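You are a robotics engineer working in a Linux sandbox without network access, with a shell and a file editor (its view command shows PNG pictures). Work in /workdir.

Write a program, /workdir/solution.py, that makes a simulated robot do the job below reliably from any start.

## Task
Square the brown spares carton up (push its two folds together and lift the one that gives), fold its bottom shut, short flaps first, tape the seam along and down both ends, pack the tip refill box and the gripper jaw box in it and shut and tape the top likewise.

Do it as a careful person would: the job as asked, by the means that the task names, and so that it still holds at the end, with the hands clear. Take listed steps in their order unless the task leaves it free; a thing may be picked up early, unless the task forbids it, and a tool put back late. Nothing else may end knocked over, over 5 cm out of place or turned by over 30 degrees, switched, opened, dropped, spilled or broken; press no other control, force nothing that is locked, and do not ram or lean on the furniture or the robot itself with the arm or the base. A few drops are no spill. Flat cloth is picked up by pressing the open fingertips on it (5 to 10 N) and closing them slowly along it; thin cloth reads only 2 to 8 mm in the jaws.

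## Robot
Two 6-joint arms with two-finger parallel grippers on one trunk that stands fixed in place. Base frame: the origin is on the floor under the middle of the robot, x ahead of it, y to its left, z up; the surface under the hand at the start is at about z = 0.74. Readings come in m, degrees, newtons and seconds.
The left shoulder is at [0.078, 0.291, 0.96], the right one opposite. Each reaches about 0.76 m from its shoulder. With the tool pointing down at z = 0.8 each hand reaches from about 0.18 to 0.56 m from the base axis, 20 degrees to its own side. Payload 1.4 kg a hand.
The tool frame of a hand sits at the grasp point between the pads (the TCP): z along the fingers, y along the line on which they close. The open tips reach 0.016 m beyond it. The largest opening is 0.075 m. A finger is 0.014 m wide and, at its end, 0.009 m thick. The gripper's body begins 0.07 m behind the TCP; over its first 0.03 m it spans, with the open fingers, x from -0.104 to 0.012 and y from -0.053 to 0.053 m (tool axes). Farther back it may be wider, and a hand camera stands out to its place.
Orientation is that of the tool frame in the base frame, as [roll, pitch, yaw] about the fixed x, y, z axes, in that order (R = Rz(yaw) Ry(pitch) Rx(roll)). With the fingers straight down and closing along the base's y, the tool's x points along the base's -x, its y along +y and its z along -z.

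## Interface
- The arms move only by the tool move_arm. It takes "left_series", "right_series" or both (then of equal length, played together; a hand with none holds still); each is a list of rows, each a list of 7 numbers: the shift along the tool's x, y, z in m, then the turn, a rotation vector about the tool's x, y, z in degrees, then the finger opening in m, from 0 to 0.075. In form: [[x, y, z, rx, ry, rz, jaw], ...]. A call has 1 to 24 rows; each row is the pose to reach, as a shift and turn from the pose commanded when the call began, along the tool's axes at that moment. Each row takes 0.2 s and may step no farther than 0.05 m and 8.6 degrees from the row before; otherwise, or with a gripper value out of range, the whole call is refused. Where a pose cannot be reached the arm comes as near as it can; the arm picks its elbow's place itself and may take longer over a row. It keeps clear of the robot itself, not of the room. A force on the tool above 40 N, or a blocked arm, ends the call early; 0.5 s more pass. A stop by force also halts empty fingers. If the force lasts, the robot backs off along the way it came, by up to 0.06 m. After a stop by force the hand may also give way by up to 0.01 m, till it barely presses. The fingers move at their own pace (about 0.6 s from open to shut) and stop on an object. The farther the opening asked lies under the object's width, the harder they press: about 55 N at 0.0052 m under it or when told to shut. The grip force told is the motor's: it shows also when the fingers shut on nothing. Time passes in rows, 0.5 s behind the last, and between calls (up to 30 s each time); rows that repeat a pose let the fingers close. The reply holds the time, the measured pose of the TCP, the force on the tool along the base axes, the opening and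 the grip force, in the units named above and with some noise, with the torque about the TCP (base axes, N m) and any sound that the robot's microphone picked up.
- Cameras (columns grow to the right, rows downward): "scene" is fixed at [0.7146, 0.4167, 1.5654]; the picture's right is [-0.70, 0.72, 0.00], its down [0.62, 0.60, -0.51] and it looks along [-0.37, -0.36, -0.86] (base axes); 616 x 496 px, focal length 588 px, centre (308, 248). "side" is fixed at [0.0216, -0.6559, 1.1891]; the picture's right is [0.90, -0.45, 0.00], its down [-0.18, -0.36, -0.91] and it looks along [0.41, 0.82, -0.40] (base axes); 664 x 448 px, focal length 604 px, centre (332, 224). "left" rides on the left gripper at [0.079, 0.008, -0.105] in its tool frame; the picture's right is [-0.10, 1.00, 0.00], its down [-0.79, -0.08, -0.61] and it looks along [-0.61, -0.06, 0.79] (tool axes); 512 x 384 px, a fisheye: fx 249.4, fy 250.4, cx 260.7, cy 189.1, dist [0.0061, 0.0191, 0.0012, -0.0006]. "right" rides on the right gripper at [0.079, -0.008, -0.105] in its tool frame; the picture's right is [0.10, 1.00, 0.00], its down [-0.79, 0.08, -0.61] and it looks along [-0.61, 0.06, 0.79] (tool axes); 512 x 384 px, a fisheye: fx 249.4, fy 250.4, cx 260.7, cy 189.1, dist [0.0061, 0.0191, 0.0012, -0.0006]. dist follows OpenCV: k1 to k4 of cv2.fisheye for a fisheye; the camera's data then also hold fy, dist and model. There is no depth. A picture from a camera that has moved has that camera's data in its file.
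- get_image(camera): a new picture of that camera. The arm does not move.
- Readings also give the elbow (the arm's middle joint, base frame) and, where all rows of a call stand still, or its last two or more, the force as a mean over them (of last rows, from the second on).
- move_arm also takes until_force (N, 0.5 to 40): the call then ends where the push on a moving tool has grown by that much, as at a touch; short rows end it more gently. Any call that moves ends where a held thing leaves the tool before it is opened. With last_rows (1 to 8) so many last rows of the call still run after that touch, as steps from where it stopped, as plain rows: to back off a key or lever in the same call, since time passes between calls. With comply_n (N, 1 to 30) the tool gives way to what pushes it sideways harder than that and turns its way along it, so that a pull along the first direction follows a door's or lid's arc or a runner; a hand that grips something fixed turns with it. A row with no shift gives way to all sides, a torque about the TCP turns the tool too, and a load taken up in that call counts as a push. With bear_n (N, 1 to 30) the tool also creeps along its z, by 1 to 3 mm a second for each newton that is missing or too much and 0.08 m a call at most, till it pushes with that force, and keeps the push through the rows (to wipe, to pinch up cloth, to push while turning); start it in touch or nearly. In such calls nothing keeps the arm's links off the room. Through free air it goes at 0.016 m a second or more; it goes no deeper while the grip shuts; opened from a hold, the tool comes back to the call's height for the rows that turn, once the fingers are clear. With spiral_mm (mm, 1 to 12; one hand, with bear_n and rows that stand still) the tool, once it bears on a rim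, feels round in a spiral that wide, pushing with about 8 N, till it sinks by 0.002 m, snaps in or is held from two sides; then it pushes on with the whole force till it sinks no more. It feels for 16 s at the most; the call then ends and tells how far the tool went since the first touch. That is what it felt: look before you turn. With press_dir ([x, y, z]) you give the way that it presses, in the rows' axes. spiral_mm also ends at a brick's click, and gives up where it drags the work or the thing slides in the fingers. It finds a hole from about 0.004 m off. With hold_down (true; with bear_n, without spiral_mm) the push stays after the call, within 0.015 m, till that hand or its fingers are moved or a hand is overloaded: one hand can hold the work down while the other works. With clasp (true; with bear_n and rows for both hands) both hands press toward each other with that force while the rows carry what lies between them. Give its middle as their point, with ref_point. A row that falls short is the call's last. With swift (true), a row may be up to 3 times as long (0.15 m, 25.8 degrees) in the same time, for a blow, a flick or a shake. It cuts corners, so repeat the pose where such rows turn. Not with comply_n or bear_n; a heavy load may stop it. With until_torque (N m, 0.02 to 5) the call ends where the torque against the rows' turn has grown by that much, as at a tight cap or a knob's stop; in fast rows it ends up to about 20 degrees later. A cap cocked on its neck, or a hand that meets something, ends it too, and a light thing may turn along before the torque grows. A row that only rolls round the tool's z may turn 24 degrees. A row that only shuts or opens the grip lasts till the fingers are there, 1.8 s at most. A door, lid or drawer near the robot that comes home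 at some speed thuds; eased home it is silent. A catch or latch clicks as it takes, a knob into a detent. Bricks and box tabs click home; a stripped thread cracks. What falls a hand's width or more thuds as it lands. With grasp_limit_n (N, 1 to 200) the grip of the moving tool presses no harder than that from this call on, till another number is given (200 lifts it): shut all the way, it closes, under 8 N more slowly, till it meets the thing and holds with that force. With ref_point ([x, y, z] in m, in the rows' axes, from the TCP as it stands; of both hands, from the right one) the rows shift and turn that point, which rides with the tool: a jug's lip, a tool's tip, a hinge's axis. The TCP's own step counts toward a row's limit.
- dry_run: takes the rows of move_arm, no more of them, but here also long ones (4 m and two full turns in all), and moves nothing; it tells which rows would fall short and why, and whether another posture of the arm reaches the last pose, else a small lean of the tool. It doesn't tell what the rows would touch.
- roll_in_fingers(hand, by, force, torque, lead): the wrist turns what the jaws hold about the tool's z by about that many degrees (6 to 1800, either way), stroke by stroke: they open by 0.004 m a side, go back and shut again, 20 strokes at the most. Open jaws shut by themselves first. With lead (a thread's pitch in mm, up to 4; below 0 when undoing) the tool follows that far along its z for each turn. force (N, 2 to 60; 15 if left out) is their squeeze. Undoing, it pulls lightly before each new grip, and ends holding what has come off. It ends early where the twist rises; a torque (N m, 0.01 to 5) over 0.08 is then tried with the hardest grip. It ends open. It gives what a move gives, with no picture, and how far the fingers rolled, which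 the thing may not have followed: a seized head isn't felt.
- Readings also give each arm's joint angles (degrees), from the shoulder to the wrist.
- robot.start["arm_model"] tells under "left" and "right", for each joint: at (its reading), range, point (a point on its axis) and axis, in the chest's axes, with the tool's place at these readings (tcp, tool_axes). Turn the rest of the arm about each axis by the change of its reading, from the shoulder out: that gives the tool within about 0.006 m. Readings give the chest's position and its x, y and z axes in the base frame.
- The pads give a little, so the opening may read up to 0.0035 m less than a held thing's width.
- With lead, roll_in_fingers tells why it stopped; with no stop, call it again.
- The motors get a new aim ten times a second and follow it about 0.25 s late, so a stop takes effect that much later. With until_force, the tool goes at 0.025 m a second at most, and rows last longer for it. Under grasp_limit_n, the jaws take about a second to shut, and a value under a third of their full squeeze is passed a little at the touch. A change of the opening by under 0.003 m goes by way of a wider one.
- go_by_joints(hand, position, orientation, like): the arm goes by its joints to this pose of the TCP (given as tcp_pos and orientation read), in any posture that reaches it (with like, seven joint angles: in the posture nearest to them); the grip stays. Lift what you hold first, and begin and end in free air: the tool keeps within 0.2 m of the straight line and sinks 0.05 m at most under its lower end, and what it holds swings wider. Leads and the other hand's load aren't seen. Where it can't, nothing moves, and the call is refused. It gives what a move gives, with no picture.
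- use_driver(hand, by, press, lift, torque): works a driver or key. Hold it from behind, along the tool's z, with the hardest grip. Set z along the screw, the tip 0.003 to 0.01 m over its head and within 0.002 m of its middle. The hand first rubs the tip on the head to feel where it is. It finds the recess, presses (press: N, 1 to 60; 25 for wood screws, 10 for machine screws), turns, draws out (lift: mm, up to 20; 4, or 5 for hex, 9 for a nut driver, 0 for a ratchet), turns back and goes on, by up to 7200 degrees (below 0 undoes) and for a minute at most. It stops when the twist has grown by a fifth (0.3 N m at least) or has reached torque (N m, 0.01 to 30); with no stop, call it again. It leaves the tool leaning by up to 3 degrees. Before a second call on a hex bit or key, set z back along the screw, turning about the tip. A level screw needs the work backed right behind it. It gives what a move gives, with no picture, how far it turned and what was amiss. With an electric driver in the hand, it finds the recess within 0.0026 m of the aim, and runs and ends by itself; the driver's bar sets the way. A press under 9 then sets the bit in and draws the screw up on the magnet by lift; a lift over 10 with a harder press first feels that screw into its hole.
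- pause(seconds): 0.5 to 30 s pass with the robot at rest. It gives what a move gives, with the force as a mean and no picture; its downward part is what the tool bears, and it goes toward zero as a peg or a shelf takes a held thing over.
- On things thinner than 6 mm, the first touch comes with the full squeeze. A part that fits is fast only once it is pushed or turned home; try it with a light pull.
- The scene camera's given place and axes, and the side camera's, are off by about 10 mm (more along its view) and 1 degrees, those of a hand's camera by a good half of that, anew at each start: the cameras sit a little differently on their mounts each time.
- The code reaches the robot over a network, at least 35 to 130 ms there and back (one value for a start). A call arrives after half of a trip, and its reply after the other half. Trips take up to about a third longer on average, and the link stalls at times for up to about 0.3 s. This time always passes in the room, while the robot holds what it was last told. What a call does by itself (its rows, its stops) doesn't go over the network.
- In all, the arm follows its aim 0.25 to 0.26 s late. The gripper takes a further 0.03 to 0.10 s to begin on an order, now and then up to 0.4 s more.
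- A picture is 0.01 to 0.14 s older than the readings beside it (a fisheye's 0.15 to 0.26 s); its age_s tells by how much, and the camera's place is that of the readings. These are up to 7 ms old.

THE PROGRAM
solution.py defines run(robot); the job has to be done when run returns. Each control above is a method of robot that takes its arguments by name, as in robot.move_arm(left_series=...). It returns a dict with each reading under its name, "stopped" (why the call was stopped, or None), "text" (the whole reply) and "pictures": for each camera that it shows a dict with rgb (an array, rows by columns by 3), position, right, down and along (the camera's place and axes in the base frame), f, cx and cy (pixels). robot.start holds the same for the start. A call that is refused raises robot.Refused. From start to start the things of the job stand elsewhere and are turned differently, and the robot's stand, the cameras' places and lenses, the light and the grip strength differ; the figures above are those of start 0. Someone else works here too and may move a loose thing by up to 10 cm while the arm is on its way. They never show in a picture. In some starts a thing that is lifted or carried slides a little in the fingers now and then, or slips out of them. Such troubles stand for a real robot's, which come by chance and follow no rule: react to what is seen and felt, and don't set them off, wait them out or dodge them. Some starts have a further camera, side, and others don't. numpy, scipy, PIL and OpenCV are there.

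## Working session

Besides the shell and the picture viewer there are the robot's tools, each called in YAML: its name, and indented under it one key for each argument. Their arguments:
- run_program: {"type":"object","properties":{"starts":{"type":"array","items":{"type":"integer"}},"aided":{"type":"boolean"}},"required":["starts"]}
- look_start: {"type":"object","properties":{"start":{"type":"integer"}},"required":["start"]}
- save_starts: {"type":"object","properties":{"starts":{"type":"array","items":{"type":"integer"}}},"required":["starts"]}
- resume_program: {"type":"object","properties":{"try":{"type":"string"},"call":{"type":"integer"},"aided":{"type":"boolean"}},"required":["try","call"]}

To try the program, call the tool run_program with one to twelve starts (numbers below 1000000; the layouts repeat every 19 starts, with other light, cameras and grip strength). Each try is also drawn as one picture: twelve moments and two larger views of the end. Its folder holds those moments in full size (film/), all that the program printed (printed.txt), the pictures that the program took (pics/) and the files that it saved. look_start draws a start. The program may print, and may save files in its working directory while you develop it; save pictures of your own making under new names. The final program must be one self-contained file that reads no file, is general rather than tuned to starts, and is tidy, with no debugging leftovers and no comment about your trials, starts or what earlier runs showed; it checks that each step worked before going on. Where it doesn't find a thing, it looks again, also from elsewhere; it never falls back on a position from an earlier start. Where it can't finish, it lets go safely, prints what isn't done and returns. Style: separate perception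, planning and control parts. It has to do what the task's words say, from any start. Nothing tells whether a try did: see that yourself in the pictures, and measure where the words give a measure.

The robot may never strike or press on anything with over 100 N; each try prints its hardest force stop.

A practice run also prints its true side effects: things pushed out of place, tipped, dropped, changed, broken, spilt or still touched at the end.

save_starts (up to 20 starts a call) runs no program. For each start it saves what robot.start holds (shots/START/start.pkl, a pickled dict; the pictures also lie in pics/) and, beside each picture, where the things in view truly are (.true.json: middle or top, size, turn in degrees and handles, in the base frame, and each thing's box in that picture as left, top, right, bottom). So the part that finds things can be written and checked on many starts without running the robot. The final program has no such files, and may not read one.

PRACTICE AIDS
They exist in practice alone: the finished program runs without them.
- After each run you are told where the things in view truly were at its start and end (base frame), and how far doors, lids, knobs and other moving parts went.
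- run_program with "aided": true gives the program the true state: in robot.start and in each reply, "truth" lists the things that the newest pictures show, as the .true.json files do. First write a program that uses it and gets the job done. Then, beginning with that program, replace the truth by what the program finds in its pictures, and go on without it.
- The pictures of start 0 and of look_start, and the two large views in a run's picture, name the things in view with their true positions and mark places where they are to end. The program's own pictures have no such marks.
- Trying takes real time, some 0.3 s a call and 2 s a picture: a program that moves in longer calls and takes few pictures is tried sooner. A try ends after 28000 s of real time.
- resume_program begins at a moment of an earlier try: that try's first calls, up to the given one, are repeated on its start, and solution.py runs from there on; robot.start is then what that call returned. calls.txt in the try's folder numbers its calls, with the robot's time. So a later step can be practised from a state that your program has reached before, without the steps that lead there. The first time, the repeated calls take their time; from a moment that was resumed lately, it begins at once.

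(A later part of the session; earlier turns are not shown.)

View /workdir/runs/092_start97/film.png

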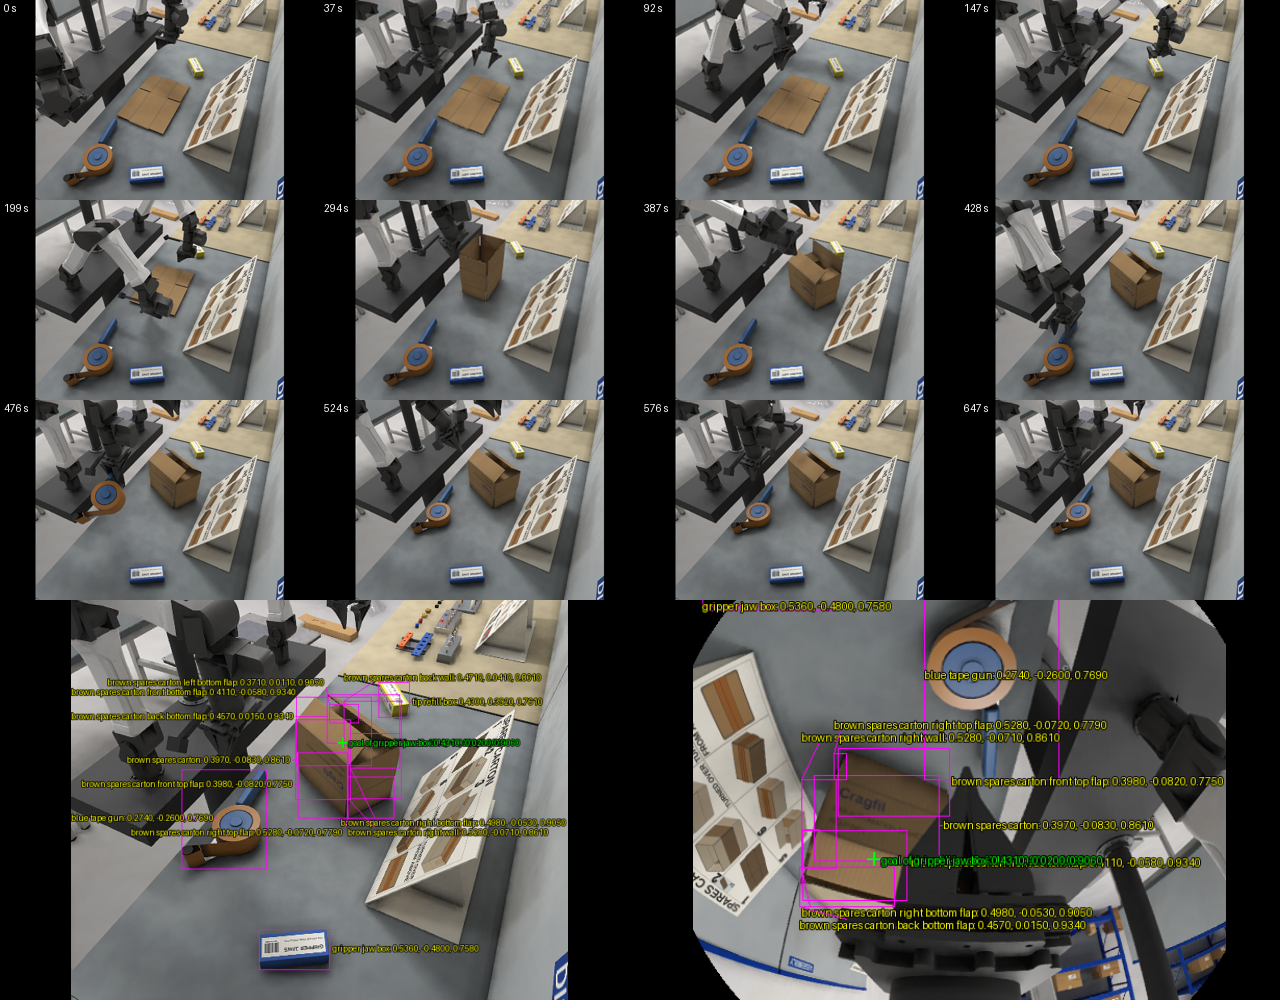

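```bash
cd /workdir && wc -l s/* && cat build.sh && grep -n "^def \|^class \|    def " s/*.py | cut -c1-150
```

```text
   110 s/a_geometry.py
   345 s/b_models.py
   594 s/c_perception.py
   511 s/d_planning.py
   238 s/e_control.py
   866 s/f_job.py
  2664 total
#!/bin/bash
# ./build.sh [dev files...] -> solution.py
cd /workdir; cat s/[a-z]_*.py "$@" > solution.py
if [ -n "$1" ]; then echo "JOB0 = $(cat s/[a-e]_*.py | wc -l)" >> solution.py; fi
s/a_geometry.py:27:def sin(degrees):
s/a_geometry.py:31:def cos(degrees):
s/a_geometry.py:35:def length(vectors):
s/a_geometry.py:39:def unit(vectors):
s/a_geometry.py:44:def wrapped(degrees, period=360):
s/a_geometry.py:48:def skew(v):
s/a_geometry.py:52:def rot(axis, degrees):
s/a_geometry.py:57:def rotvec(R):
s/a_geometry.py:61:def axes(z, x):
s/a_geometry.py:68:def pose(R=np.eye(3), p=NONE):
s/a_geometry.py:74:def level(p, yaw):
s/a_geometry.py:78:def inv(T):
s/a_geometry.py:82:def apply(T, points):
s/a_geometry.py:86:def shifted(T, by):
s/a_geometry.py:90:def yaw_of(T):
s/a_geometry.py:94:def twist(step):
s/a_geometry.py:99:def untwist(T):
s/a_geometry.py:103:def between(A, B, share):
s/a_geometry.py:107:def apart(A, B):
s/b_models.py:28:def placed_spheres(T, spheres):
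s/b_models.py:32:class Kinematics:
s/b_models.py:35:    def __init__(self, model, chest):
s/b_models.py:44:    def chain(self, q):
s/b_models.py:56:    def forward(self, q):
s/b_models.py:59:    def jacobian(self, q):
s/b_models.py:63:    def inverse(self, goal, q, steps=60):
s/b_models.py:78:    def ease(self, q, miss=0.0):
s/b_models.py:82:    def solve(self, goal, q):
s/b_models.py:91:    def spheres(self, q, jaw):
s/b_models.py:104:class Solid:
s/b_models.py:107:    def __init__(self, outline, half_height, colour):
s/b_models.py:125:    def entry(self, T, origin, rays):
s/b_models.py:136:def block(x, y, z, colour=None):
s/b_models.py:140:def disc(radius, height, colour=None):
s/b_models.py:158:class Thing:
s/b_models.py:163:    def __init__(self, name, parts, T=np.eye(4), grip=None):
s/b_models.py:167:    def parts(self):
s/b_models.py:170:    def freedoms(self):
s/b_models.py:173:    def solids(self):
s/b_models.py:176:    def bulk(self):
s/b_models.py:180:    def corners(self):
s/b_models.py:183:    def middle(self):
s/b_models.py:186:    def at(self, T=None, resting=None, angles=()):
s/b_models.py:196:    def moved(self, place):
s/b_models.py:200:    def fallen(self):
s/b_models.py:204:    def nudged(self, steps):
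s/b_models.py:211:def solids_of(things):
s/b_models.py:223:class Carton(Thing):
s/b_models.py:230:    def __init__(self):
s/b_models.py:234:    def parts(self):
s/b_models.py:251:    def freedoms(self):
s/b_models.py:259:    def flap(self, name):
s/b_models.py:262:    def laid(self, footing, wall):
s/b_models.py:266:    def folded(self, **flaps):
s/b_models.py:270:    def renamed(self):
s/b_models.py:275:    def footing(self):
s/b_models.py:280:    def rim(self):
s/b_models.py:285:class Box(Thing):
s/b_models.py:288:    def __init__(self, name, size, colour):
s/b_models.py:293:    def fallen(self):
s/b_models.py:307:class Gun(Thing):
s/b_models.py:310:    def __init__(self):
s/b_models.py:321:    def lies_flat(self):
s/b_models.py:326:    def plainness(self):
s/b_models.py:329:    def bulk(self):
s/b_models.py:333:    def turned_over(self):
s/b_models.py:337:    def fallen(self):
s/b_models.py:342:def leaflet():
s/c_perception.py:22:def sample(image, pixels):
s/c_perception.py:27:def nearest_solid(solids, origin, rays):
s/c_perception.py:31:def nearest_sphere(spheres, origin, rays):
s/c_perception.py:38:def camera_pose(data):
s/c_perception.py:42:class Picture:
s/c_perception.py:45:    def __init__(self, data, T, slack, robot, earlier_gains=()):
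s/c_perception.py:64:    def _trace(self, robot):
s/c_perception.py:71:    def _table_gains(self, rgb):
s/c_perception.py:78:    def seen_from(self, T, slack=None):
s/c_perception.py:84:    def project(self, points):
s/c_perception.py:92:    def rays(self, pixels):
s/c_perception.py:101:    def sees(self, points, veil=None):
s/c_perception.py:108:    def mask(self, colour):
s/c_perception.py:114:    def evidence(self, colour):
s/c_perception.py:127:def marks_of(thing):
s/c_perception.py:132:def blends(colour, background):
s/c_perception.py:137:def outline(picture, thing, others):
s/c_perception.py:167:def find_edges(picture, points, outward, colours, window):
s/c_perception.py:198:def camera_effects(picture, points, worth):
s/c_perception.py:204:def robust_step(effects, misses, scales, state):
s/c_perception.py:217:def fit(pictures, things, freedoms, others=(), reach=0.025):
s/c_perception.py:264:def filling(solids):
s/c_perception.py:276:def depth_of(picture, solids):
s/c_perception.py:282:def search(pictures, thing, others, region, yaws, count=3):
s/c_perception.py:313:def colour_votes(pictures, colour, spots, others):
s/c_perception.py:327:def search_postures(pictures, thing, others, count=5):
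s/c_perception.py:343:    def merits_of(turns, places):
s/c_perception.py:372:def cover(picture, carton, others):
s/c_perception.py:378:def with_short_flaps(pictures, carton, guesses, others):
s/c_perception.py:387:def locate(pictures, guesses, others, region=None, turn=180):
s/c_perception.py:393:    def merit(result):
s/c_perception.py:399:    def share(result):
s/c_perception.py:402:    def try_out(places):
s/c_perception.py:405:    def in_doubt():
s/c_perception.py:430:def seen_grasp(picture, mount, thing, grasp):
s/c_perception.py:438:def in_view(picture, points, solids):
s/c_perception.py:444:def taped_shares(pictures, carton, others):
s/c_perception.py:467:def colour_share(picture, box):
s/c_perception.py:473:def shows_inside(picture, carton, box):
s/c_perception.py:485:def sight(picture, carton, camera, q=None):
s/c_perception.py:499:def sight_fingers(picture, hand):
s/c_perception.py:519:def calibrate(kinematics, mounts, sightings, carton):
s/c_perception.py:536:    def unpack(state):
s/c_perception.py:542:    def misses(state):
s/c_perception.py:559:class Cameras:
s/c_perception.py:562:    def __init__(self, robot, arms):
s/c_perception.py:569:    def take(self, name):
s/c_perception.py:586:    def sight_fingers(self, hand, pictures):
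s/c_perception.py:592:    def adopt(self, mounts, sighted):
s/d_planning.py:27:class Aim:
s/d_planning.py:30:    def __init__(self, T=None, force=NONE, jaw=None, at=0.012 * Z):
s/d_planning.py:34:def as_aim(pose_or_aim):
s/d_planning.py:40:class Space:
s/d_planning.py:43:    def __init__(self, solids):
s/d_planning.py:49:    def gaps(self, spheres):
s/d_planning.py:55:def gap_between(these, those):
s/d_planning.py:60:def route(arm, other, goal, space, chance, clearance=0.025):
s/d_planning.py:64:    def room(q):
s/d_planning.py:71:    def lack(way, limit):
s/d_planning.py:96:def comfort(arm, poses, space=None, jaw=0.0):
s/d_planning.py:109:def gaze(target, azimuth, elevation, distance, roll):
s/d_planning.py:116:def hiding(spheres, camera, marks):
s/d_planning.py:121:def viewpoints(arm, target, space, other_arm, scene_camera, bearings=None):
s/d_planning.py:138:def at_rest(hand, ahead=0.3, aside=0.3):
s/d_planning.py:142:def out_of_sight(arm, camera, thing, space):
s/d_planning.py:144:    def cost(aim):
s/d_planning.py:151:def calibration_poses(arm, other, target, space, count=9):
s/d_planning.py:173:def fingertips(point, z, x, reach=0.010):
s/d_planning.py:179:def slanted(point, out, tilt):
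s/d_planning.py:184:def gun_grasp(tilt=12, turn=0, along=0.0, roll=0):
s/d_planning.py:190:def swinging_over(gun):
s/d_planning.py:209:def swing_comfort(arm, gun, space):
s/d_planning.py:216:def box_grasp(box, pitch, along=0.0, roll=0):
s/d_planning.py:221:def turned_round(box):
s/d_planning.py:225:def opening_for(thing):
s/d_planning.py:229:def grasp_comfort(arm, thing, grasp, space):
s/d_planning.py:234:def placing_comfort(arm, thing, grasp, space):
s/d_planning.py:240:def best_grasp(arm, choices, space):
s/d_planning.py:248:def packing_grasps(box, hand, place):
s/d_planning.py:254:def moving_grasps(thing):
s/d_planning.py:266:def footprint(*things):
s/d_planning.py:270:def clearance(these, those):
s/d_planning.py:280:def parking_places(thing, taken, most_turn):
s/d_planning.py:295:def edge_on(footing, hand, along, height, tilt, across=0.0):
s/d_planning.py:302:def dragging(footing, height, press=0, across=0.0):
s/d_planning.py:308:def dragging_line(arms, start, goal):
s/d_planning.py:310:    def ease(across):
s/d_planning.py:317:class Folds:
s/d_planning.py:324:    def __init__(self, carton, choice):
s/d_planning.py:330:    def left(self, along=0.0, height=0.0, push=0, press=0, tilt=None):
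s/d_planning.py:336:    def right(self, along=0.0, height=0.0, push=0, press=0):
s/d_planning.py:340:    def corner(self, wall, push, press):
s/d_planning.py:345:    def reached(self, arms, tilt=None):
s/d_planning.py:351:    def correct(self, along=0.0, upward=0.0):
s/d_planning.py:357:def rolling(carton, goal, forward):
s/d_planning.py:367:    def aims(angle, height, gap=0.0, squeeze=0):
s/d_planning.py:377:def can_roll(arms, carton):
s/d_planning.py:384:def carrying(arms, carton, goal):
s/d_planning.py:394:    def aim(hand, style, share, height=0.0, gap=0.0, squeeze=0):
s/d_planning.py:400:    def ease(hand, style):
s/d_planning.py:409:def flap_axes(inward, angle):
s/d_planning.py:414:def on_short_flap(rim, hand, angle, push=0, gap=0.0):
s/d_planning.py:423:def in_short_flap(rim, hand, angle, push=0, gap=0.0, height=0.0):
s/d_planning.py:432:def on_long_flap(rim, wall, angle, push=0, gap=0.0, radius=0.052):
s/d_planning.py:441:def astride_back_flap(rim, across, height, jaw, pull=0):
s/d_planning.py:446:def against_front_wall(rim, gap, push=0):
s/d_planning.py:450:def pinching(rim, hand, height, jaw, wall=90):
s/d_planning.py:457:def on_both_flaps(rim, angle, press=0, height=0.0):
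s/d_planning.py:464:def beside_seam(rim, along, across, height=0.0, press=0):
s/d_planning.py:470:def gun_on_seam(rim, along, height, lean):
s/d_planning.py:475:def last_lean(arm, rim):
s/d_planning.py:477:    def room(lean):
s/d_planning.py:484:def taping_place(leaflets):
s/d_planning.py:486:    def gap(place):
s/d_planning.py:493:def floor_of(carton):
s/d_planning.py:497:def leaning(hand, tilt, pitch):
s/d_planning.py:502:def beside_box(carton, hand, across, height, tilt, pitch=0):
s/d_planning.py:508:def in_carton(carton, box, hand, along, across, height, tilt, pitch):
s/e_control.py:16:class Interrupted(Exception):
s/e_control.py:20:class Arm:
s/e_control.py:23:    def __init__(self, name, start):
s/e_control.py:31:    def read(self, reply):
s/e_control.py:37:    def read_pose(self, T):
s/e_control.py:41:    def q(self):
s/e_control.py:45:    def T(self):
s/e_control.py:48:    def forget_command(self):
s/e_control.py:53:    def set_offsets(self, offsets):
s/e_control.py:57:    def spheres(self, q, whole=False):
s/e_control.py:65:    def command_for(self, T, wrench):
s/e_control.py:77:    def series(self, rows):
s/e_control.py:81:    def nudge(self):
s/e_control.py:90:    def emptied(self):
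s/e_control.py:94:    def error(self):
s/e_control.py:99:class Rig:
s/e_control.py:102:    def __init__(self, robot):
s/e_control.py:106:    def _take(self, reply):
s/e_control.py:111:    def heard(self):
s/e_control.py:116:    def move(self, left=None, right=None, speed=0.15, turn=None, rows=1, hold=0, by_joints=False, **options):
s/e_control.py:135:    def move_both(self, pairs, **options):
s/e_control.py:139:    def _leg(arm, aim, by_joints):
s/e_control.py:151:        def along(share):
s/e_control.py:157:    def _play(self, plan, **options):
s/e_control.py:178:    def _ended_early(self, hands, stop):
s/e_control.py:193:    def anchor(self):
s/e_control.py:207:    def settle(self, *hands):
s/e_control.py:215:    def travel(self, space, left=None, right=None):
s/e_control.py:237:    def pause(self, seconds):
s/f_job.py:14:class Failed(Exception):
s/f_job.py:18:def near(T, place, shift=0.025, turn=7):
s/f_job.py:22:class Workplace:
s/f_job.py:25:    def __init__(self, robot):
s/f_job.py:33:    def others(self, *names):
s/f_job.py:40:    def space(self, *names):
s/f_job.py:45:    def expect(self, *guesses):
s/f_job.py:50:    def view(self, spots, choice=0, bearings=None):
s/f_job.py:63:    def find(self, name, hands=HANDS, pictures=()):
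s/f_job.py:78:    def confirm(self, name, leeway=0.012):
s/f_job.py:93:    def calibrate(self):
s/f_job.py:122:    def survey(self):
s/f_job.py:141:    def hand_for(self, name):
s/f_job.py:145:    def go(self, hand, aim):
s/f_job.py:149:    def grip(self, hand, thing, grasp, force):
s/f_job.py:164:    def pick(self, hand, thing, grasp):
s/f_job.py:172:    def measure_grasp(self, hand):
s/f_job.py:179:    def release(self, hand, jaw):
s/f_job.py:185:    def put(self, hand, thing):
s/f_job.py:195:    def leave(self, hand, thing):
s/f_job.py:202:    def laid(self, hand, thing, grasp):
s/f_job.py:208:    def free_place(self, hand, thing, grasp, taken, suits=lambda place: True, most_turn=180):
s/f_job.py:221:    def moving_grasp(self, hand, name):
s/f_job.py:227:    def shift(self, name, taken, suits=lambda place: True):
s/f_job.py:229:        def within_reach(place):
s/f_job.py:243:    def put_back(self, hand, taken=()):
s/f_job.py:249:    def back_off(self):
s/f_job.py:265:    def retreat(self, hand):
s/f_job.py:272:    def look_after(self, name, hands):
s/f_job.py:276:    def attempt(self, step, tries=10):
s/f_job.py:291:class Job(Workplace):
s/f_job.py:294:    def __init__(self, robot):
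s/f_job.py:299:    def carton(self):
s/f_job.py:302:    def steps(self):
s/f_job.py:311:    def approach(self, left, right):
s/f_job.py:320:    def view_ends(self, choice=0):
s/f_job.py:325:    def withdraw(self):
s/f_job.py:330:    def make_room(self, *more):
s/f_job.py:338:    def square_up(self):
s/f_job.py:348:    def drag(self):
s/f_job.py:361:    def push_folds(self):
s/f_job.py:377:    def feel_folds(self, folds):
s/f_job.py:396:    def lift_fold(self, folds):
s/f_job.py:407:    def raise_walls(self, folds, least_tilt):
s/f_job.py:427:    def stand(self, upward):
s/f_job.py:439:    def roll(self, goal, forward):
s/f_job.py:452:    def bring(self, place, *leeway):
s/f_job.py:462:    def carry(self, goal):
s/f_job.py:473:    def swing(self, goal):
s/f_job.py:488:    def set_square(self):
s/f_job.py:497:    def true_up(self, goal):
s/f_job.py:502:        def aims(share, height, jaw):
s/f_job.py:515:    def turn_over(self):
s/f_job.py:521:    def close_end(self):
s/f_job.py:529:    def fold_flaps(self):
s/f_job.py:543:    def fold_short_flaps(self):
s/f_job.py:548:        def aims(angle, push=0, gap=0.0):
s/f_job.py:562:    def bend_front_flap(self):
s/f_job.py:567:        def steady(pull=0):
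s/f_job.py:583:    def bend_back_flap(self):
s/f_job.py:597:    def on_seam(self, along, height, lean, forward=0.0, upward=0.0, across=0.0):
s/f_job.py:603:    def take_gun(self):
s/f_job.py:607:        def ease(gun):
s/f_job.py:629:    def swing_gun_over(self):
s/f_job.py:637:    def tape(self):
s/f_job.py:649:    def hold_flaps(self):
s/f_job.py:657:    def start_strip(self):
s/f_job.py:675:    def run_strip(self, lean):
s/f_job.py:682:    def end_strip(self, lean):
s/f_job.py:700:    def stow_gun(self):
s/f_job.py:702:        def stowed():
s/f_job.py:713:    def check_tape(self):
s/f_job.py:733:    def splay(self):
s/f_job.py:737:        def aims(*place, **more):
s/f_job.py:749:    def open_wide(self):
s/f_job.py:754:    def take_box(self, name, along):
s/f_job.py:756:        def grasp_of(box):
s/f_job.py:760:        def suits(place):
s/f_job.py:770:    def pack(self, name, along, across, tilt):
s/f_job.py:779:        def inside(share, height, lean=0.0):
s/f_job.py:797:    def draw_out(self, hand, box, grasp, way):
s/f_job.py:811:    def note_packed(self, name):
s/f_job.py:816:    def look_after(self, name, hands):
s/f_job.py:825:    def push_aside(self):
s/f_job.py:827:        def tips(*place, **more):
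s/f_job.py:845:    def let_go(self):
s/f_job.py:856:def run(robot):
```

```bash
cd /workdir && sed -n 1,335p s/f_job.py
```

```text
# ======================================================================================================
# The job
# ======================================================================================================

CARTON, GUN, LEAFLET = 'carton', 'tape gun', 'leaflet'
REFILLS, JAWS = 'tip refill box', 'gripper jaw box'
WHOLE_TABLE = ((0.18, 0.9), (-0.7, 0.7))
# Where a thing is searched for, and how far it may be turned; others may lie anywhere and anyhow.
HAUNTS = {CARTON: (WHOLE_TABLE, 60), LEAFLET: (((0.58, 0.85), (-0.3, 0.3)), 30)}


class Failed(Exception):
    """The job can't be finished."""


def near(T, place, shift=0.025, turn=7):
    return length((T - place)[:2, 3]) < shift and abs(wrapped(yaw_of(T) - yaw_of(place))) < turn


class Workplace:
    """Keeps track of the things on the table by looking, and picks and places them."""

    def __init__(self, robot):
        self.rig = Rig(robot)
        self.arms = self.rig.arms
        self.cameras = Cameras(robot, self.arms)
        self.things, self.doubts, self.alarms, self.homes, self.unseen = {}, {}, {}, {}, UNSEEN

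    # -------------------------------------------------------------------------------------- knowing

    def others(self, *names):
        """All things but the named ones, where they are now."""
        for arm in self.arms.values():
            if arm.load:
                self.things[arm.load.name] = self.things[arm.load.name].at(arm.T @ inv(arm.load.grasp), resting=False)
        return [thing for name, thing in self.things.items() if name not in names]

    def space(self, *names):
        """What the arms have to keep off; the named things and those in the hands don't count."""
        held = [arm.load.name for arm in self.arms.values() if arm.load]
        return Space(self.unseen + solids_of(self.others(*names, *held)))

    def expect(self, *guesses):
        """Notes how a thing may end up, the likeliest way first."""
        self.doubts[guesses[0].name] = [*guesses, self.things[guesses[0].name]]
        self.things[guesses[0].name] = guesses[0]

    def view(self, spots, choice=0, bearings=None):
        """Pictures from the scene camera and from the hands, each at a viewpoint for its spot."""
        space, aims = self.space(), {hand: at_rest(hand).T for hand in HANDS}
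        scene_camera = self.cameras.mounts['scene'][:3, 3]
        for hand, spot in spots.items():
            other = self.arms[OTHER[hand]]
            other_arm = other.spheres(other.kinematics.solve(aims[other.name], RELAXED)[0], whole=True)
            views = viewpoints(self.arms[hand], np.asarray(spot), space, other_arm, scene_camera, bearings)
            if views:
                aims[hand] = views[choice % len(views)]
        self.rig.travel(space, **aims)
        return [self.cameras.take(name) for name in ('scene', *spots)]

    def find(self, name, hands=HANDS, pictures=()):
        """Looks for a thing from more and more viewpoints, where it is expected and else all over the table."""
        guesses, pictures = self.doubts.get(name, [self.things[name]]), list(pictures)
        thing, verdict = guesses[0], 'hidden'
        for choice in range(4):
            if choice or not pictures:
                wide = Y * 0.12 * max(choice - 1, 0) * (verdict != 'glimpsed')
                pictures += self.view({hand: thing.middle() + SIDE[hand] * wide for hand in hands}, choice)
            thing, verdict = locate(pictures, guesses, self.others(name), *HAUNTS.get(name, [WHOLE_TABLE]))
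            if verdict == 'seen':
                self.doubts.pop(name, None)
                self.things[name] = thing
                return thing
        raise Failed(f'the {name} is nowhere to be seen')

    def confirm(self, name, leeway=0.012):
        """Makes sure, from where the cameras stand, that a thing hasn't moved.

        If it seems gone from a place where it seemed gone before and then was found, they merely see it badly.
        """
        thing, alarm = self.things[name], self.alarms.pop(name, None)
        seen, verdict = locate([self.cameras.take(camera) for camera in ('scene', *HANDS)], [thing], self.others(name))
        self.things[name] = seen
        if verdict == 'lost' and not (alarm is not None and near(thing.T, alarm, leeway)):
            self.alarms[name] = thing.T
        if name in self.alarms or not near(seen.T, thing.T, leeway):
            self.expect(seen)
            raise Interrupted(f'the {name} has moved')
        return seen

    def calibrate(self):
        """Finds the carton, and learns from it how the arms and the cameras differ from what they read."""
        self.things.setdefault(CARTON, Carton().laid(FLAT_PLACE, 2))
        self.find(CARTON, pictures=[self.cameras.take(name) for name in ('scene', *HANDS)])
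        carton, space, sightings = self.find(CARTON), self.space(), []
        scene_camera = self.cameras.mounts['scene'][:3, 3]
        self.rig.travel(space, *(out_of_sight(arm, scene_camera, carton, space) for arm in self.arms.values()))
        scene = sight(self.cameras.take('scene'), carton, 'scene')
        for hand, arm in self.arms.items():
            self.rig.travel(space, **{OTHER[hand]: at_rest(OTHER[hand])})
            pictures = []
            for T in calibration_poses(arm, self.arms[OTHER[hand]], carton.T[:3, 3], space):
                self.rig.travel(space, **{hand: Aim(T, jaw=JAW_OPEN)})
                pictures.append(self.cameras.take(hand))
                sightings.append(sight(pictures[-1], carton, hand, arm.q))
                scene = scene or sight(self.cameras.take('scene'), carton, 'scene')
            sightings.append(self.cameras.sight_fingers(hand, pictures))
        if apart(self.find(CARTON).T, carton.T)[0] > 0.008:
            raise Interrupted('the carton has moved')
        sightings = [seen for seen in [*sightings, scene] if seen]
        sighted = [seen.camera for seen in sightings]
        if min(map(sighted.count, HANDS)) < 6:
            raise Interrupted('the hands saw too little of the carton')
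        offsets, mounts, self.things[CARTON] = calibrate(
            {hand: arm.kinematics for hand, arm in self.arms.items()}, self.cameras.mounts, sightings, carton)
        self.cameras.adopt(mounts, sighted)
        for hand, arm in self.arms.items():
            arm.set_offsets(offsets[hand])

    def survey(self):
        """Finds the other things."""
        pictures = []
        for x, y in ((0.4, 0.42), (0.6, 0.18)):
            pictures += self.view({hand: (x, y * SIDE[hand], TABLE) for hand in HANDS})
        for thing, x, y in ((leaflet(), 0.7, 0), (Gun(), 0.35, -0.4),
                            (Box(REFILLS, (0.135, 0.052, 0.042), 'yellow'), 0.5, 0.3),
                            (Box(JAWS, (0.125, 0.05, 0.036), 'blue'), 0.5, -0.3)):
            self.things[thing.name] = thing.at(shifted(thing.T, [x, y, 0]))
            try:
                self.find(thing.name, pictures=pictures)
            except Failed:
                del self.things[thing.name]
                if thing.name != LEAFLET:
                    raise
        self.unseen = []

    # -------------------------------------------------------------------------------------- handling

    def hand_for(self, name):
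        holders = [hand for hand, arm in self.arms.items() if arm.load and arm.load.name == name]
        return holders[0] if holders else 'left' if name != GUN and self.things[name].T[1, 3] > 0 else 'right'

    def go(self, hand, aim):
        """Takes one hand somewhere through free air, and the other out of its way."""
        self.rig.travel(self.space(), **{OTHER[hand]: at_rest(OTHER[hand]), hand: aim})

    def grip(self, hand, thing, grasp, force):
        """Shuts the fingers on a thing with a grasp, which is the tool's pose in the thing's axes."""
        arm, rig = self.arms[hand], self.rig
        self.things[thing.name] = thing
        self.go(hand, Aim(shifted(thing.T @ grasp, 0.06 * Z), jaw=opening_for(thing)))
        T = self.confirm(thing.name, 0.015).T @ grasp
        self.expect(self.things[thing.name])
        rig.move(**{hand: [shifted(T, 0.04 * Z), T]}, speed=0.07)
        if arm.error()[2] > 0.008:
            raise Interrupted(f'the fingers met the {thing.name}')
        rig.settle(hand)
        rig.move(**{hand: Aim(jaw=0)}, rows=8, grasp_limit_n=force)
        if abs(arm.width - thing.grip.width) > 0.007:
            raise Interrupted(f'the grasp of the {thing.name} failed')

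    def pick(self, hand, thing, grasp):
        arm = self.arms[hand]
        self.grip(hand, thing, grasp, thing.grip.force)
        arm.load = Load(thing.name, grasp, thing.grip, self.things[thing.name])
        self.homes.setdefault(thing.name, arm.load.origin)
        self.rig.move(**{hand: shifted(arm.aim, 0.05 * Z)}, speed=0.1)
        del self.doubts[thing.name]

    def measure_grasp(self, hand):
        """Looks at what a hand holds, which may have slid in the fingers."""
        arm, mount = self.arms[hand], self.cameras.mounts[hand]
        grasp = seen_grasp(self.cameras.take(hand), mount, self.things[arm.load.name], arm.load.grasp)
        arm.load = arm.load._replace(grasp=grasp)
        return grasp

    def release(self, hand, jaw):
        arm = self.arms[hand]
        arm.load = None
        self.rig.move(**{hand: Aim()})
        self.rig.move(**{hand: Aim(jaw=jaw)}, rows=5, grasp_limit_n=200)

    def put(self, hand, thing):
        """Sets what a hand holds down on the table as this thing lies."""
        arm, rig = self.arms[hand], self.rig
        T = thing.T @ arm.load.grasp
        self.go(hand, shifted(T, 0.05 * Z))
        rig.move(**{hand: shifted(T, 0.015 * Z)}, speed=0.08)
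        rig.settle(hand)
        rig.move(**{hand: T}, speed=0.03)
        self.leave(hand, thing)

    def leave(self, hand, thing):
        """Lets go of a thing that rests on the table, and looks how it lies."""
        self.expect(thing)
        self.release(hand, thing.grip.width + 0.025)
        self.rig.move(**{hand: shifted(self.arms[hand].aim, 0.08 * Z)}, speed=0.1)
        self.find(thing.name, [hand], [self.cameras.take(name) for name in ('scene', hand)])

    def laid(self, hand, thing, grasp):
        """Where a hand best lays a thing: the right one lays the gun as it first lay, or where it can be swung over."""
        if not isinstance(thing, Gun) or hand == 'left':
            return thing
        return self.homes.get(GUN, thing) if grasp[2, 2] < 0 else thing.at(SWINGING_PLACE, resting=True)

    def free_place(self, hand, thing, grasp, taken, suits=lambda place: True, most_turn=180):
        """The nearest place for a thing clear of the polygons taken and of other things; if can be, one that suits."""
        space, nearest = self.space(thing.name), None
        taken = taken + [(footprint(other), 0.02) for other in self.others(thing.name)]
        for place in parking_places(thing, taken, min(most_turn, thing.period / 2)):
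            if placing_comfort(self.arms[hand], place, grasp, space) > 8:
                if suits(place):
                    return place
                nearest = nearest or place
        if nearest is None:
            raise Failed(f'there is no room for the {thing.name}')
        return nearest

    def moving_grasp(self, hand, name):
        arm, space = self.arms[hand], self.space(name)
        choices = [(cost + 15 * (placing_comfort(arm, self.laid(hand, thing, grasp), grasp, space) < 8), thing, grasp)
                   for cost, thing, grasp in moving_grasps(self.things[name])]
        return best_grasp(arm, choices, space)

    def shift(self, name, taken, suits=lambda place: True):
        """Sets a thing elsewhere. What only the other hand reaches, that hand sets where its own hand can take it."""
        def within_reach(place):
            plain = [choice for choice in moving_grasps(place) if choice[0] < 3.5]
            return best_grasp(self.arms[OTHER[hand]], plain, self.space(name))[0] > 8

        hand = self.hand_for(name)
        ease, thing, grasp = self.moving_grasp(hand, name)
        if ease < 0 and (other := self.moving_grasp(OTHER[hand], name))[0] > ease + 3:
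            hand, (ease, thing, grasp), taken, suits = OTHER[hand], other, [], within_reach
        if ease < -10:
            raise Failed(f'the {name} is out of reach')
        place = self.free_place(hand, self.laid(hand, thing, grasp), grasp, taken, suits)
        self.pick(hand, thing, grasp)
        self.put(hand, place)

    def put_back(self, hand, taken=()):
        """Sets what a hand holds down near where it was taken."""
        load = self.arms[hand].load
        if load:
            self.put(hand, self.free_place(hand, self.laid(hand, load.origin, load.grasp), load.grasp, list(taken)))

    def back_off(self):
        """Takes the pressure off and draws the hands back from what they touch; notes what has slipped from them."""
        self.rig.pause(1)
        for hand, arm in self.arms.items():
            if arm.emptied():
                self.others()
                self.expect(*self.things[arm.load.name].fallen())
                self.doubts.setdefault(CARTON, [self.things[CARTON]])
                arm.load = None
            if not arm.load and arm.jaw < arm.width - 0.002:
                self.release(hand, arm.width + 0.015)
        self.rig.move(Aim(), Aim(), speed=0.08)
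        for hand, arm in self.arms.items():
            if self.space().gaps(arm.spheres(arm.q)).min() < 0.025:
                self.retreat(hand)

    def retreat(self, hand):
        """Draws a hand up and back along its fingers or, where the robot itself is in the way, up and ahead."""
        arm = self.arms[hand]
        for way in (-arm.aim[:3, 2], X):
            with suppress(Interrupted):
                return self.rig.move(**{hand: shifted(arm.aim, 0.03 * (Z + way))}, speed=0.08)

    def look_after(self, name, hands):
        """Finds out what became of a thing that was being handled."""
        self.find(name, hands)

    def attempt(self, step, tries=10):
        """Does a step. Where it is interrupted, it backs off, looks anew and goes on from what it sees."""
        for number in range(tries):
            try:
                if number:
                    self.back_off()
                    for name in list(self.doubts):
                        self.look_after(name, [hand for hand, arm in self.arms.items() if not arm.load])
                return step()
            except Interrupted as interruption:
                reason = interruption
                print(f'A step was interrupted: {reason}.')
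        raise Failed(reason)


class Job(Workplace):
    """The steps of the job. Each begins from what was last seen, so that it can be done again."""

    def __init__(self, robot):
        super().__init__(robot)
        self.pushes, self.strip_laid, self.poor_strips, self.packed = 0, False, 0, []

    @property
    def carton(self):
        return self.things[CARTON]

    def steps(self):
        return [('find the carton', self.calibrate), ('find the other things', self.survey),
                ('square the carton up', self.square_up), ('stand it on its top', lambda: self.stand(1)),
                ('fold its bottom shut and tape it', self.close_end), ('turn the carton over', self.turn_over),
                (f'pack the {REFILLS}', lambda: self.pack(REFILLS, -0.025, -0.018, 6)),
                ('push it to one side', self.push_aside),
                (f'pack the {JAWS}', lambda: self.pack(JAWS, -0.02, 0.025, -11)),
                ('fold the top shut and tape it', self.close_end), ('take the hands away', self.withdraw)]

    def approach(self, left, right):
        """Takes the hands, emptied, next to the carton and makes sure that it is still there."""
        hands = [hand for hand, aim in zip(HANDS, (left, right)) if aim is not None]
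        for hand in hands:
            self.put_back(hand, [(WORK_AREA, 0)])
        self.rig.travel(self.space(), left, right)
        self.rig.settle(*hands)
        self.confirm(CARTON)

    def view_ends(self, choice=0):
        """Low, close pictures of both ends of the standing carton."""
        spots = {hand: apply(self.carton.rim(), [-SIDE[hand] * LONG / 2, 0, -0.02]) for hand in HANDS}
        return self.view(spots, choice, CLOSE_BEARINGS)

    def withdraw(self):
        self.rig.travel(self.space(), *map(at_rest, HANDS))

    # -------------------------------------------------------------------------------------- squaring up

    def make_room(self, *more):
        """Sets aside what lies where the hands and the carton will pass."""
        taken = [(WORK_AREA, 0), *more]
        for name in (REFILLS, JAWS, GUN) * 2:
            if name in self.things and not self.arms[self.hand_for(name)].load and any(
                    clearance(footprint(self.things[name]), polygon) < gap - 0.012 for polygon, gap in taken):
```

```bash
cd /workdir && sed -n 518,732p s/f_job.py; sed -n 843,866p s/f_job.py
```

```text
    # -------------------------------------------------------------------------------------- shutting an end

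    def close_end(self):
        if not self.strip_laid:
            self.make_room()
            self.fold_flaps()
            self.tape()
        self.stow_gun()
        self.check_tape()

    def fold_flaps(self):
        if self.carton.flap('front') < 25 and min(map(self.carton.flap, HANDS)) < 70:
            self.set_square()
            self.fold_short_flaps()
        place = taping_place([self.things[LEAFLET]] if LEAFLET in self.things else [])
        for _ in range(3):
            if self.carton.flap('back') < 25 and not near(self.carton.T, place, 0.011, 3):
                self.swing(place)
        self.bring(place, 0.02, 5)
        if self.carton.flap('front') < 40:
            self.bend_front_flap()
        if self.carton.flap('back') < 40:
            self.bend_back_flap()

    def fold_short_flaps(self):
        """Folds the short flaps far in, since they spring back by two fifths; boxes inside stop the left one early."""
        rim, rig = self.carton.rim(), self.rig
        first, last = (-32, {'left': 140, 'right': 165}) if self.packed else (-6, dict.fromkeys(HANDS, 165))

        def aims(angle, push=0, gap=0.0):
            return [on_short_flap(rim, hand, min(angle, last[hand]), push, gap) for hand in HANDS]

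        self.approach(*aims(first, 0, 0.03))
        self.expect(self.carton)
        rig.move(*aims(first), speed=0.05)
        rig.move_both([*(aims(angle, 2) for angle in range(first + 15, 151, 15)), aims(160, 3), aims(165, 5)],
                      speed=0.05)
        self.expect(self.carton.folded(**{hand: 0.59 * angle for hand, angle in last.items()}))
        rig.pause(5)
        rig.move_both([aims(120), aims(90), aims(70), aims(70, 0, 0.03)], speed=0.08)
        if min(map(self.find(CARTON, pictures=self.view_ends()).flap, HANDS)) < 70:
            raise Interrupted('a short flap is not folded')

    def bend_front_flap(self):
        """Folds the front flap down once, while the left hand steadies the carton and keeps the short flap under."""
        rim, rig, first = self.carton.rim(), self.rig, self.carton.flap('front')
        angles = np.linspace(first, 88, 7)

        def steady(pull=0):
            return astride_back_flap(rim, 0.0475, 0.003, 0.053, pull)

        self.approach(astride_back_flap(rim, 0.058, 0.10, 0.065), on_long_flap(rim, 'front', first, gap=0.03))
        self.expect(self.carton.folded(front=51), self.carton.folded(front=25))
        rig.move(astride_back_flap(rim, 0.058, 0.003, 0.065), on_long_flap(rim, 'front', first, gap=0.02), speed=0.08)
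        rig.settle(*HANDS)
        rig.move(steady(), on_long_flap(rim, 'front', first), speed=0.04)
        rig.move([steady(6 * cos(a)) for a in angles], [on_long_flap(rim, 'front', a, 6) for a in angles], speed=0.04)
        rig.pause(4)
        rig.move([steady(1), steady()],
                 [on_long_flap(rim, 'front', *place) for place in ((70, 3), (50, 0), (45, 0, 0.02))], speed=0.06)
        rig.move([astride_back_flap(rim, 0.055, height, 0.065) for height in (0.003, 0.095)])
        if self.find(CARTON).flap('front') < 40:
            raise Interrupted('the front flap sprang back')

    def bend_back_flap(self):
        rim, rig, first = self.carton.rim(), self.rig, self.carton.flap('back')
        angles = np.linspace(first, 88, 7)
        self.approach(on_long_flap(rim, 'back', first, gap=0.02), against_front_wall(rim, 0.02))
        self.expect(self.carton.folded(back=51), self.carton.folded(back=25))
        rig.move(on_long_flap(rim, 'back', first), against_front_wall(rim, 0), speed=0.04)
        rig.move([on_long_flap(rim, 'back', a, 6) for a in angles],
                 [against_front_wall(rim, 0, 6 * cos(a)) for a in angles], speed=0.04)
        rig.pause(4)
        rig.move([on_long_flap(rim, 'back', *place) for place in ((70, 3), (50, 0), (45, 0, 0.03))],
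                 [against_front_wall(rim, *place) for place in ((0, 1), (0, 0), (0.04, 0))], speed=0.06)
        if self.find(CARTON).flap('back') < 40:
            raise Interrupted('the back flap sprang back')

    def on_seam(self, along, height, lean, forward=0.0, upward=0.0, across=0.0):
        """The right hand's aim for a place of the gun's roller and a force on it."""
        rim, grasp = self.carton.rim() @ pose(p=across * Y), self.arms['right'].load.grasp
        force = upward * Z - forward * rim[:3, 0]
        return Aim(gun_on_seam(rim, along, height, lean) @ grasp, force, at=inv(grasp)[:3, 3])

    def take_gun(self):
        """Takes the gun as taping needs it held; where it lies badly for that, it is first laid anew."""
        arm = self.arms['right']

        def ease(gun):
            if not gun.lies_flat():
                return -np.inf
            if gun.T[2, 2] < 0:
                return swing_comfort(arm, gun, self.space(GUN))
            return grasp_comfort(arm, gun, gun_grasp(), self.space(GUN))

        self.put_back('left')
        for _ in range(8):
            gun = self.things[GUN]
            if arm.load and apart(arm.load.grasp, gun_grasp())[1] < 10:
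                return
            if arm.load:
                self.put_back('right')
            elif ease(gun) < 2:
                self.shift(GUN, [], lambda place: ease(place) > 8)
            elif gun.T[2, 2] < 0:
                self.swing_gun_over()
            else:
                self.pick('right', gun, gun_grasp())
        raise Failed('the gun cannot be taken')

    def swing_gun_over(self):
        """Lays the gun on its other face, with a grip so light that it swings between the fingers."""
        gun = self.things[GUN]
        self.grip('right', gun, inv(gun.T) @ swinging_over(gun)[0][0], 12)
        tools, guns = swinging_over(self.things[GUN])
        self.rig.move(right=tools, speed=0.08)
        self.leave('right', gun.at(guns[-1]))

    def tape(self):
        """Holds the long flaps shut and lays one strip up the right wall, along the seam and down the left wall."""
        self.take_gun()
        self.go('right', self.on_seam(0.145, 0.04, -8))
        self.rig.move(right=self.on_seam(0.145, 0.03, -8), speed=0.04)
        self.measure_grasp('right')
        self.hold_flaps()
        self.start_strip()
        lean = last_lean(self.arms['right'], self.carton.rim())
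        self.run_strip(lean)
        self.end_strip(lean)

    def hold_flaps(self):
        rim = self.carton.rim()
        self.approach(on_both_flaps(rim, 50, height=0.03), None)
        self.expect(self.carton.folded(front=90, back=90))
        self.rig.move([on_both_flaps(rim, angle, 15 * sin(angle) * (angle > 50)) for angle in range(50, 91, 10)],
                      speed=0.04)
        self.confirm(CARTON)

    def start_strip(self):
        """Rolls up the right wall, harder if the tape isn't heard to unwind, and on till the tape holds the flaps."""
        rig, gun, rim = self.rig, self.on_seam, self.carton.rim()
        for push in (5.5, 7, 8.5):
            rig.heard()
            rig.move(right=[gun(0.138, -0.01, -8), gun(0.135, -0.056, -5)], speed=0.06)
            rig.move(right=[gun(AT_WALL, -0.055, -5), gun(AT_WALL, -0.052, -5, push)], speed=0.04, hold=3)
            rig.move(right=gun(AT_WALL, -0.012, -8, push, 1), speed=0.03)
            if 'rip' in rig.heard():
                break
        rig.move(right=[gun(AT_WALL, -0.008, -8, 2, 1), gun(AT_WALL, 0.02, -8, 0, 1),
                        gun(0.10, 0.02, -8, across=SWERVE), gun(0.098, ROLLER, -8, 1, -10, SWERVE),
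                        gun(0.03, ROLLER, -18, 1.5, -10, SWERVE)], speed=0.04)
        held = self.arms['left'].aim
        rig.move(Aim(), speed=0.04)
        rig.move([shifted(held, rim[:3, :3] @ step) for step in ([-0.01, 0, 0.03], [-0.03, 0.08, 0.03])])
        rig.move(beside_seam(rim, -0.04, 0.095, 0.025), by_joints=True)

    def run_strip(self, lean):
        """Rolls along the rest of the seam; the left hand then holds the carton down beside it."""
        rig, gun, rim = self.rig, self.on_seam, self.carton.rim()
        rig.move(right=[gun(-0.04, ROLLER, 18, 1.5, -9.5, SWERVE / 2), gun(-0.09, ROLLER, lean, 1.5, -8)], speed=0.04)
        rig.move([beside_seam(rim, -0.02, 0.055, 0.015), beside_seam(rim, -0.02, 0.043)], speed=0.08)
        rig.move(beside_seam(rim, -0.02, 0.043, press=15), speed=0.04)

    def end_strip(self, lean):
        """Rolls round the last edge and down the left wall, and tips the gun till its blade is heard to cut."""
        rig, gun = self.rig, self.on_seam
        rig.move(right=[gun(-0.105, ROLLER, lean, 1.5, -7), gun(-0.108, ROLLER, lean, 1, -1), gun(-0.13, 0.01, lean, 1),
                        gun(-0.13, -0.014, lean), gun(-AT_WALL, -0.014, lean), gun(-AT_WALL, -0.014, lean, -5.5)],
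                 speed=0.04, hold=2)
        rig.move(right=gun(-AT_WALL, -0.046, lean, -5.5, -1), speed=0.03)
        rig.heard()
        for lean in (38, 30, 20):
            rig.move(right=gun(-AT_WALL, -0.046, lean, -4), speed=0.04)
            if 'snap' in rig.heard():
                break
        self.strip_laid = True
        rig.move(right=[gun(-AT_WALL, -0.046, lean), gun(-0.136, -0.044, lean), gun(-0.138, -0.04, 35)], speed=0.06)
        rig.move([Aim(), shifted(self.arms['left'].aim, [-0.01, 0.01, 0.02])], speed=0.06)
        rig.travel(self.space(), at_rest('left'))
        rig.move(right=[gun(-0.138, 0.04, 30), gun(-0.05, 0.07, 0)], speed=0.1)

    def stow_gun(self):
        """Lays the gun where it was, or, while there is work to do, as near as leaves room for that."""
        def stowed():
            return self.things[GUN].T[2, 2] > 0.99 and near(self.things[GUN].T, place.T, 0.03, 20)

        taken = [] if self.packed else [(WORK_AREA, 0)]
        place = self.free_place('right', self.homes[GUN], gun_grasp(), taken, most_turn=15)
        if self.arms['right'].load or not stowed():
            self.take_gun()
            self.put('right', place)
        if not stowed():
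            raise Interrupted('the gun does not lie where it was put')

    def check_tape(self):
        """Looks whether the flaps stay shut and tape lies along the seam and down both ends.

        What still seems bare under a third strip is more likely to be glare.
        """
        pictures, least = [], np.array([0.65, 0.9, 0.65]) if self.poor_strips < 2 else 0.4
        self.expect(self.carton.folded(front=90, back=90), self.carton.folded(front=51, back=51))
        for choice in range(3):
            pictures += self.view_ends(choice)
            shares = taped_shares(pictures, self.find(CARTON, pictures=pictures), self.others(CARTON))
            if (shares > least).all():
                break
        self.strip_laid = False
        self.poor_strips += 1
        if min(self.carton.flap('front'), self.carton.flap('back')) < 80 or (shares <= least).any():
            raise Interrupted('the tape did not take everywhere')
        self.poor_strips = 0

    # -------------------------------------------------------------------------------------- packing

    # -------------------------------------------------------------------------------------- giving up

    def let_go(self):
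        """Sets down what the hands hold and takes them away, as far as that can be done."""
        try:
            self.back_off()
            for hand in HANDS:
                self.put_back(hand)
            self.withdraw()
        except (Interrupted, Failed) as reason:
            print(f'The hands could not be cleared: {reason}.')


def run(robot):
    job = Job(robot)
    steps = job.steps()
    for number, (_, step) in enumerate(steps):
        try:
            job.attempt(step)
        except Failed as reason:
            job.let_go()
            print(f'Gave up: {reason}. Not done: {"; ".join(text for text, _ in steps[number:])}.')
            return
    print('The carton is packed, shut and taped.')
```

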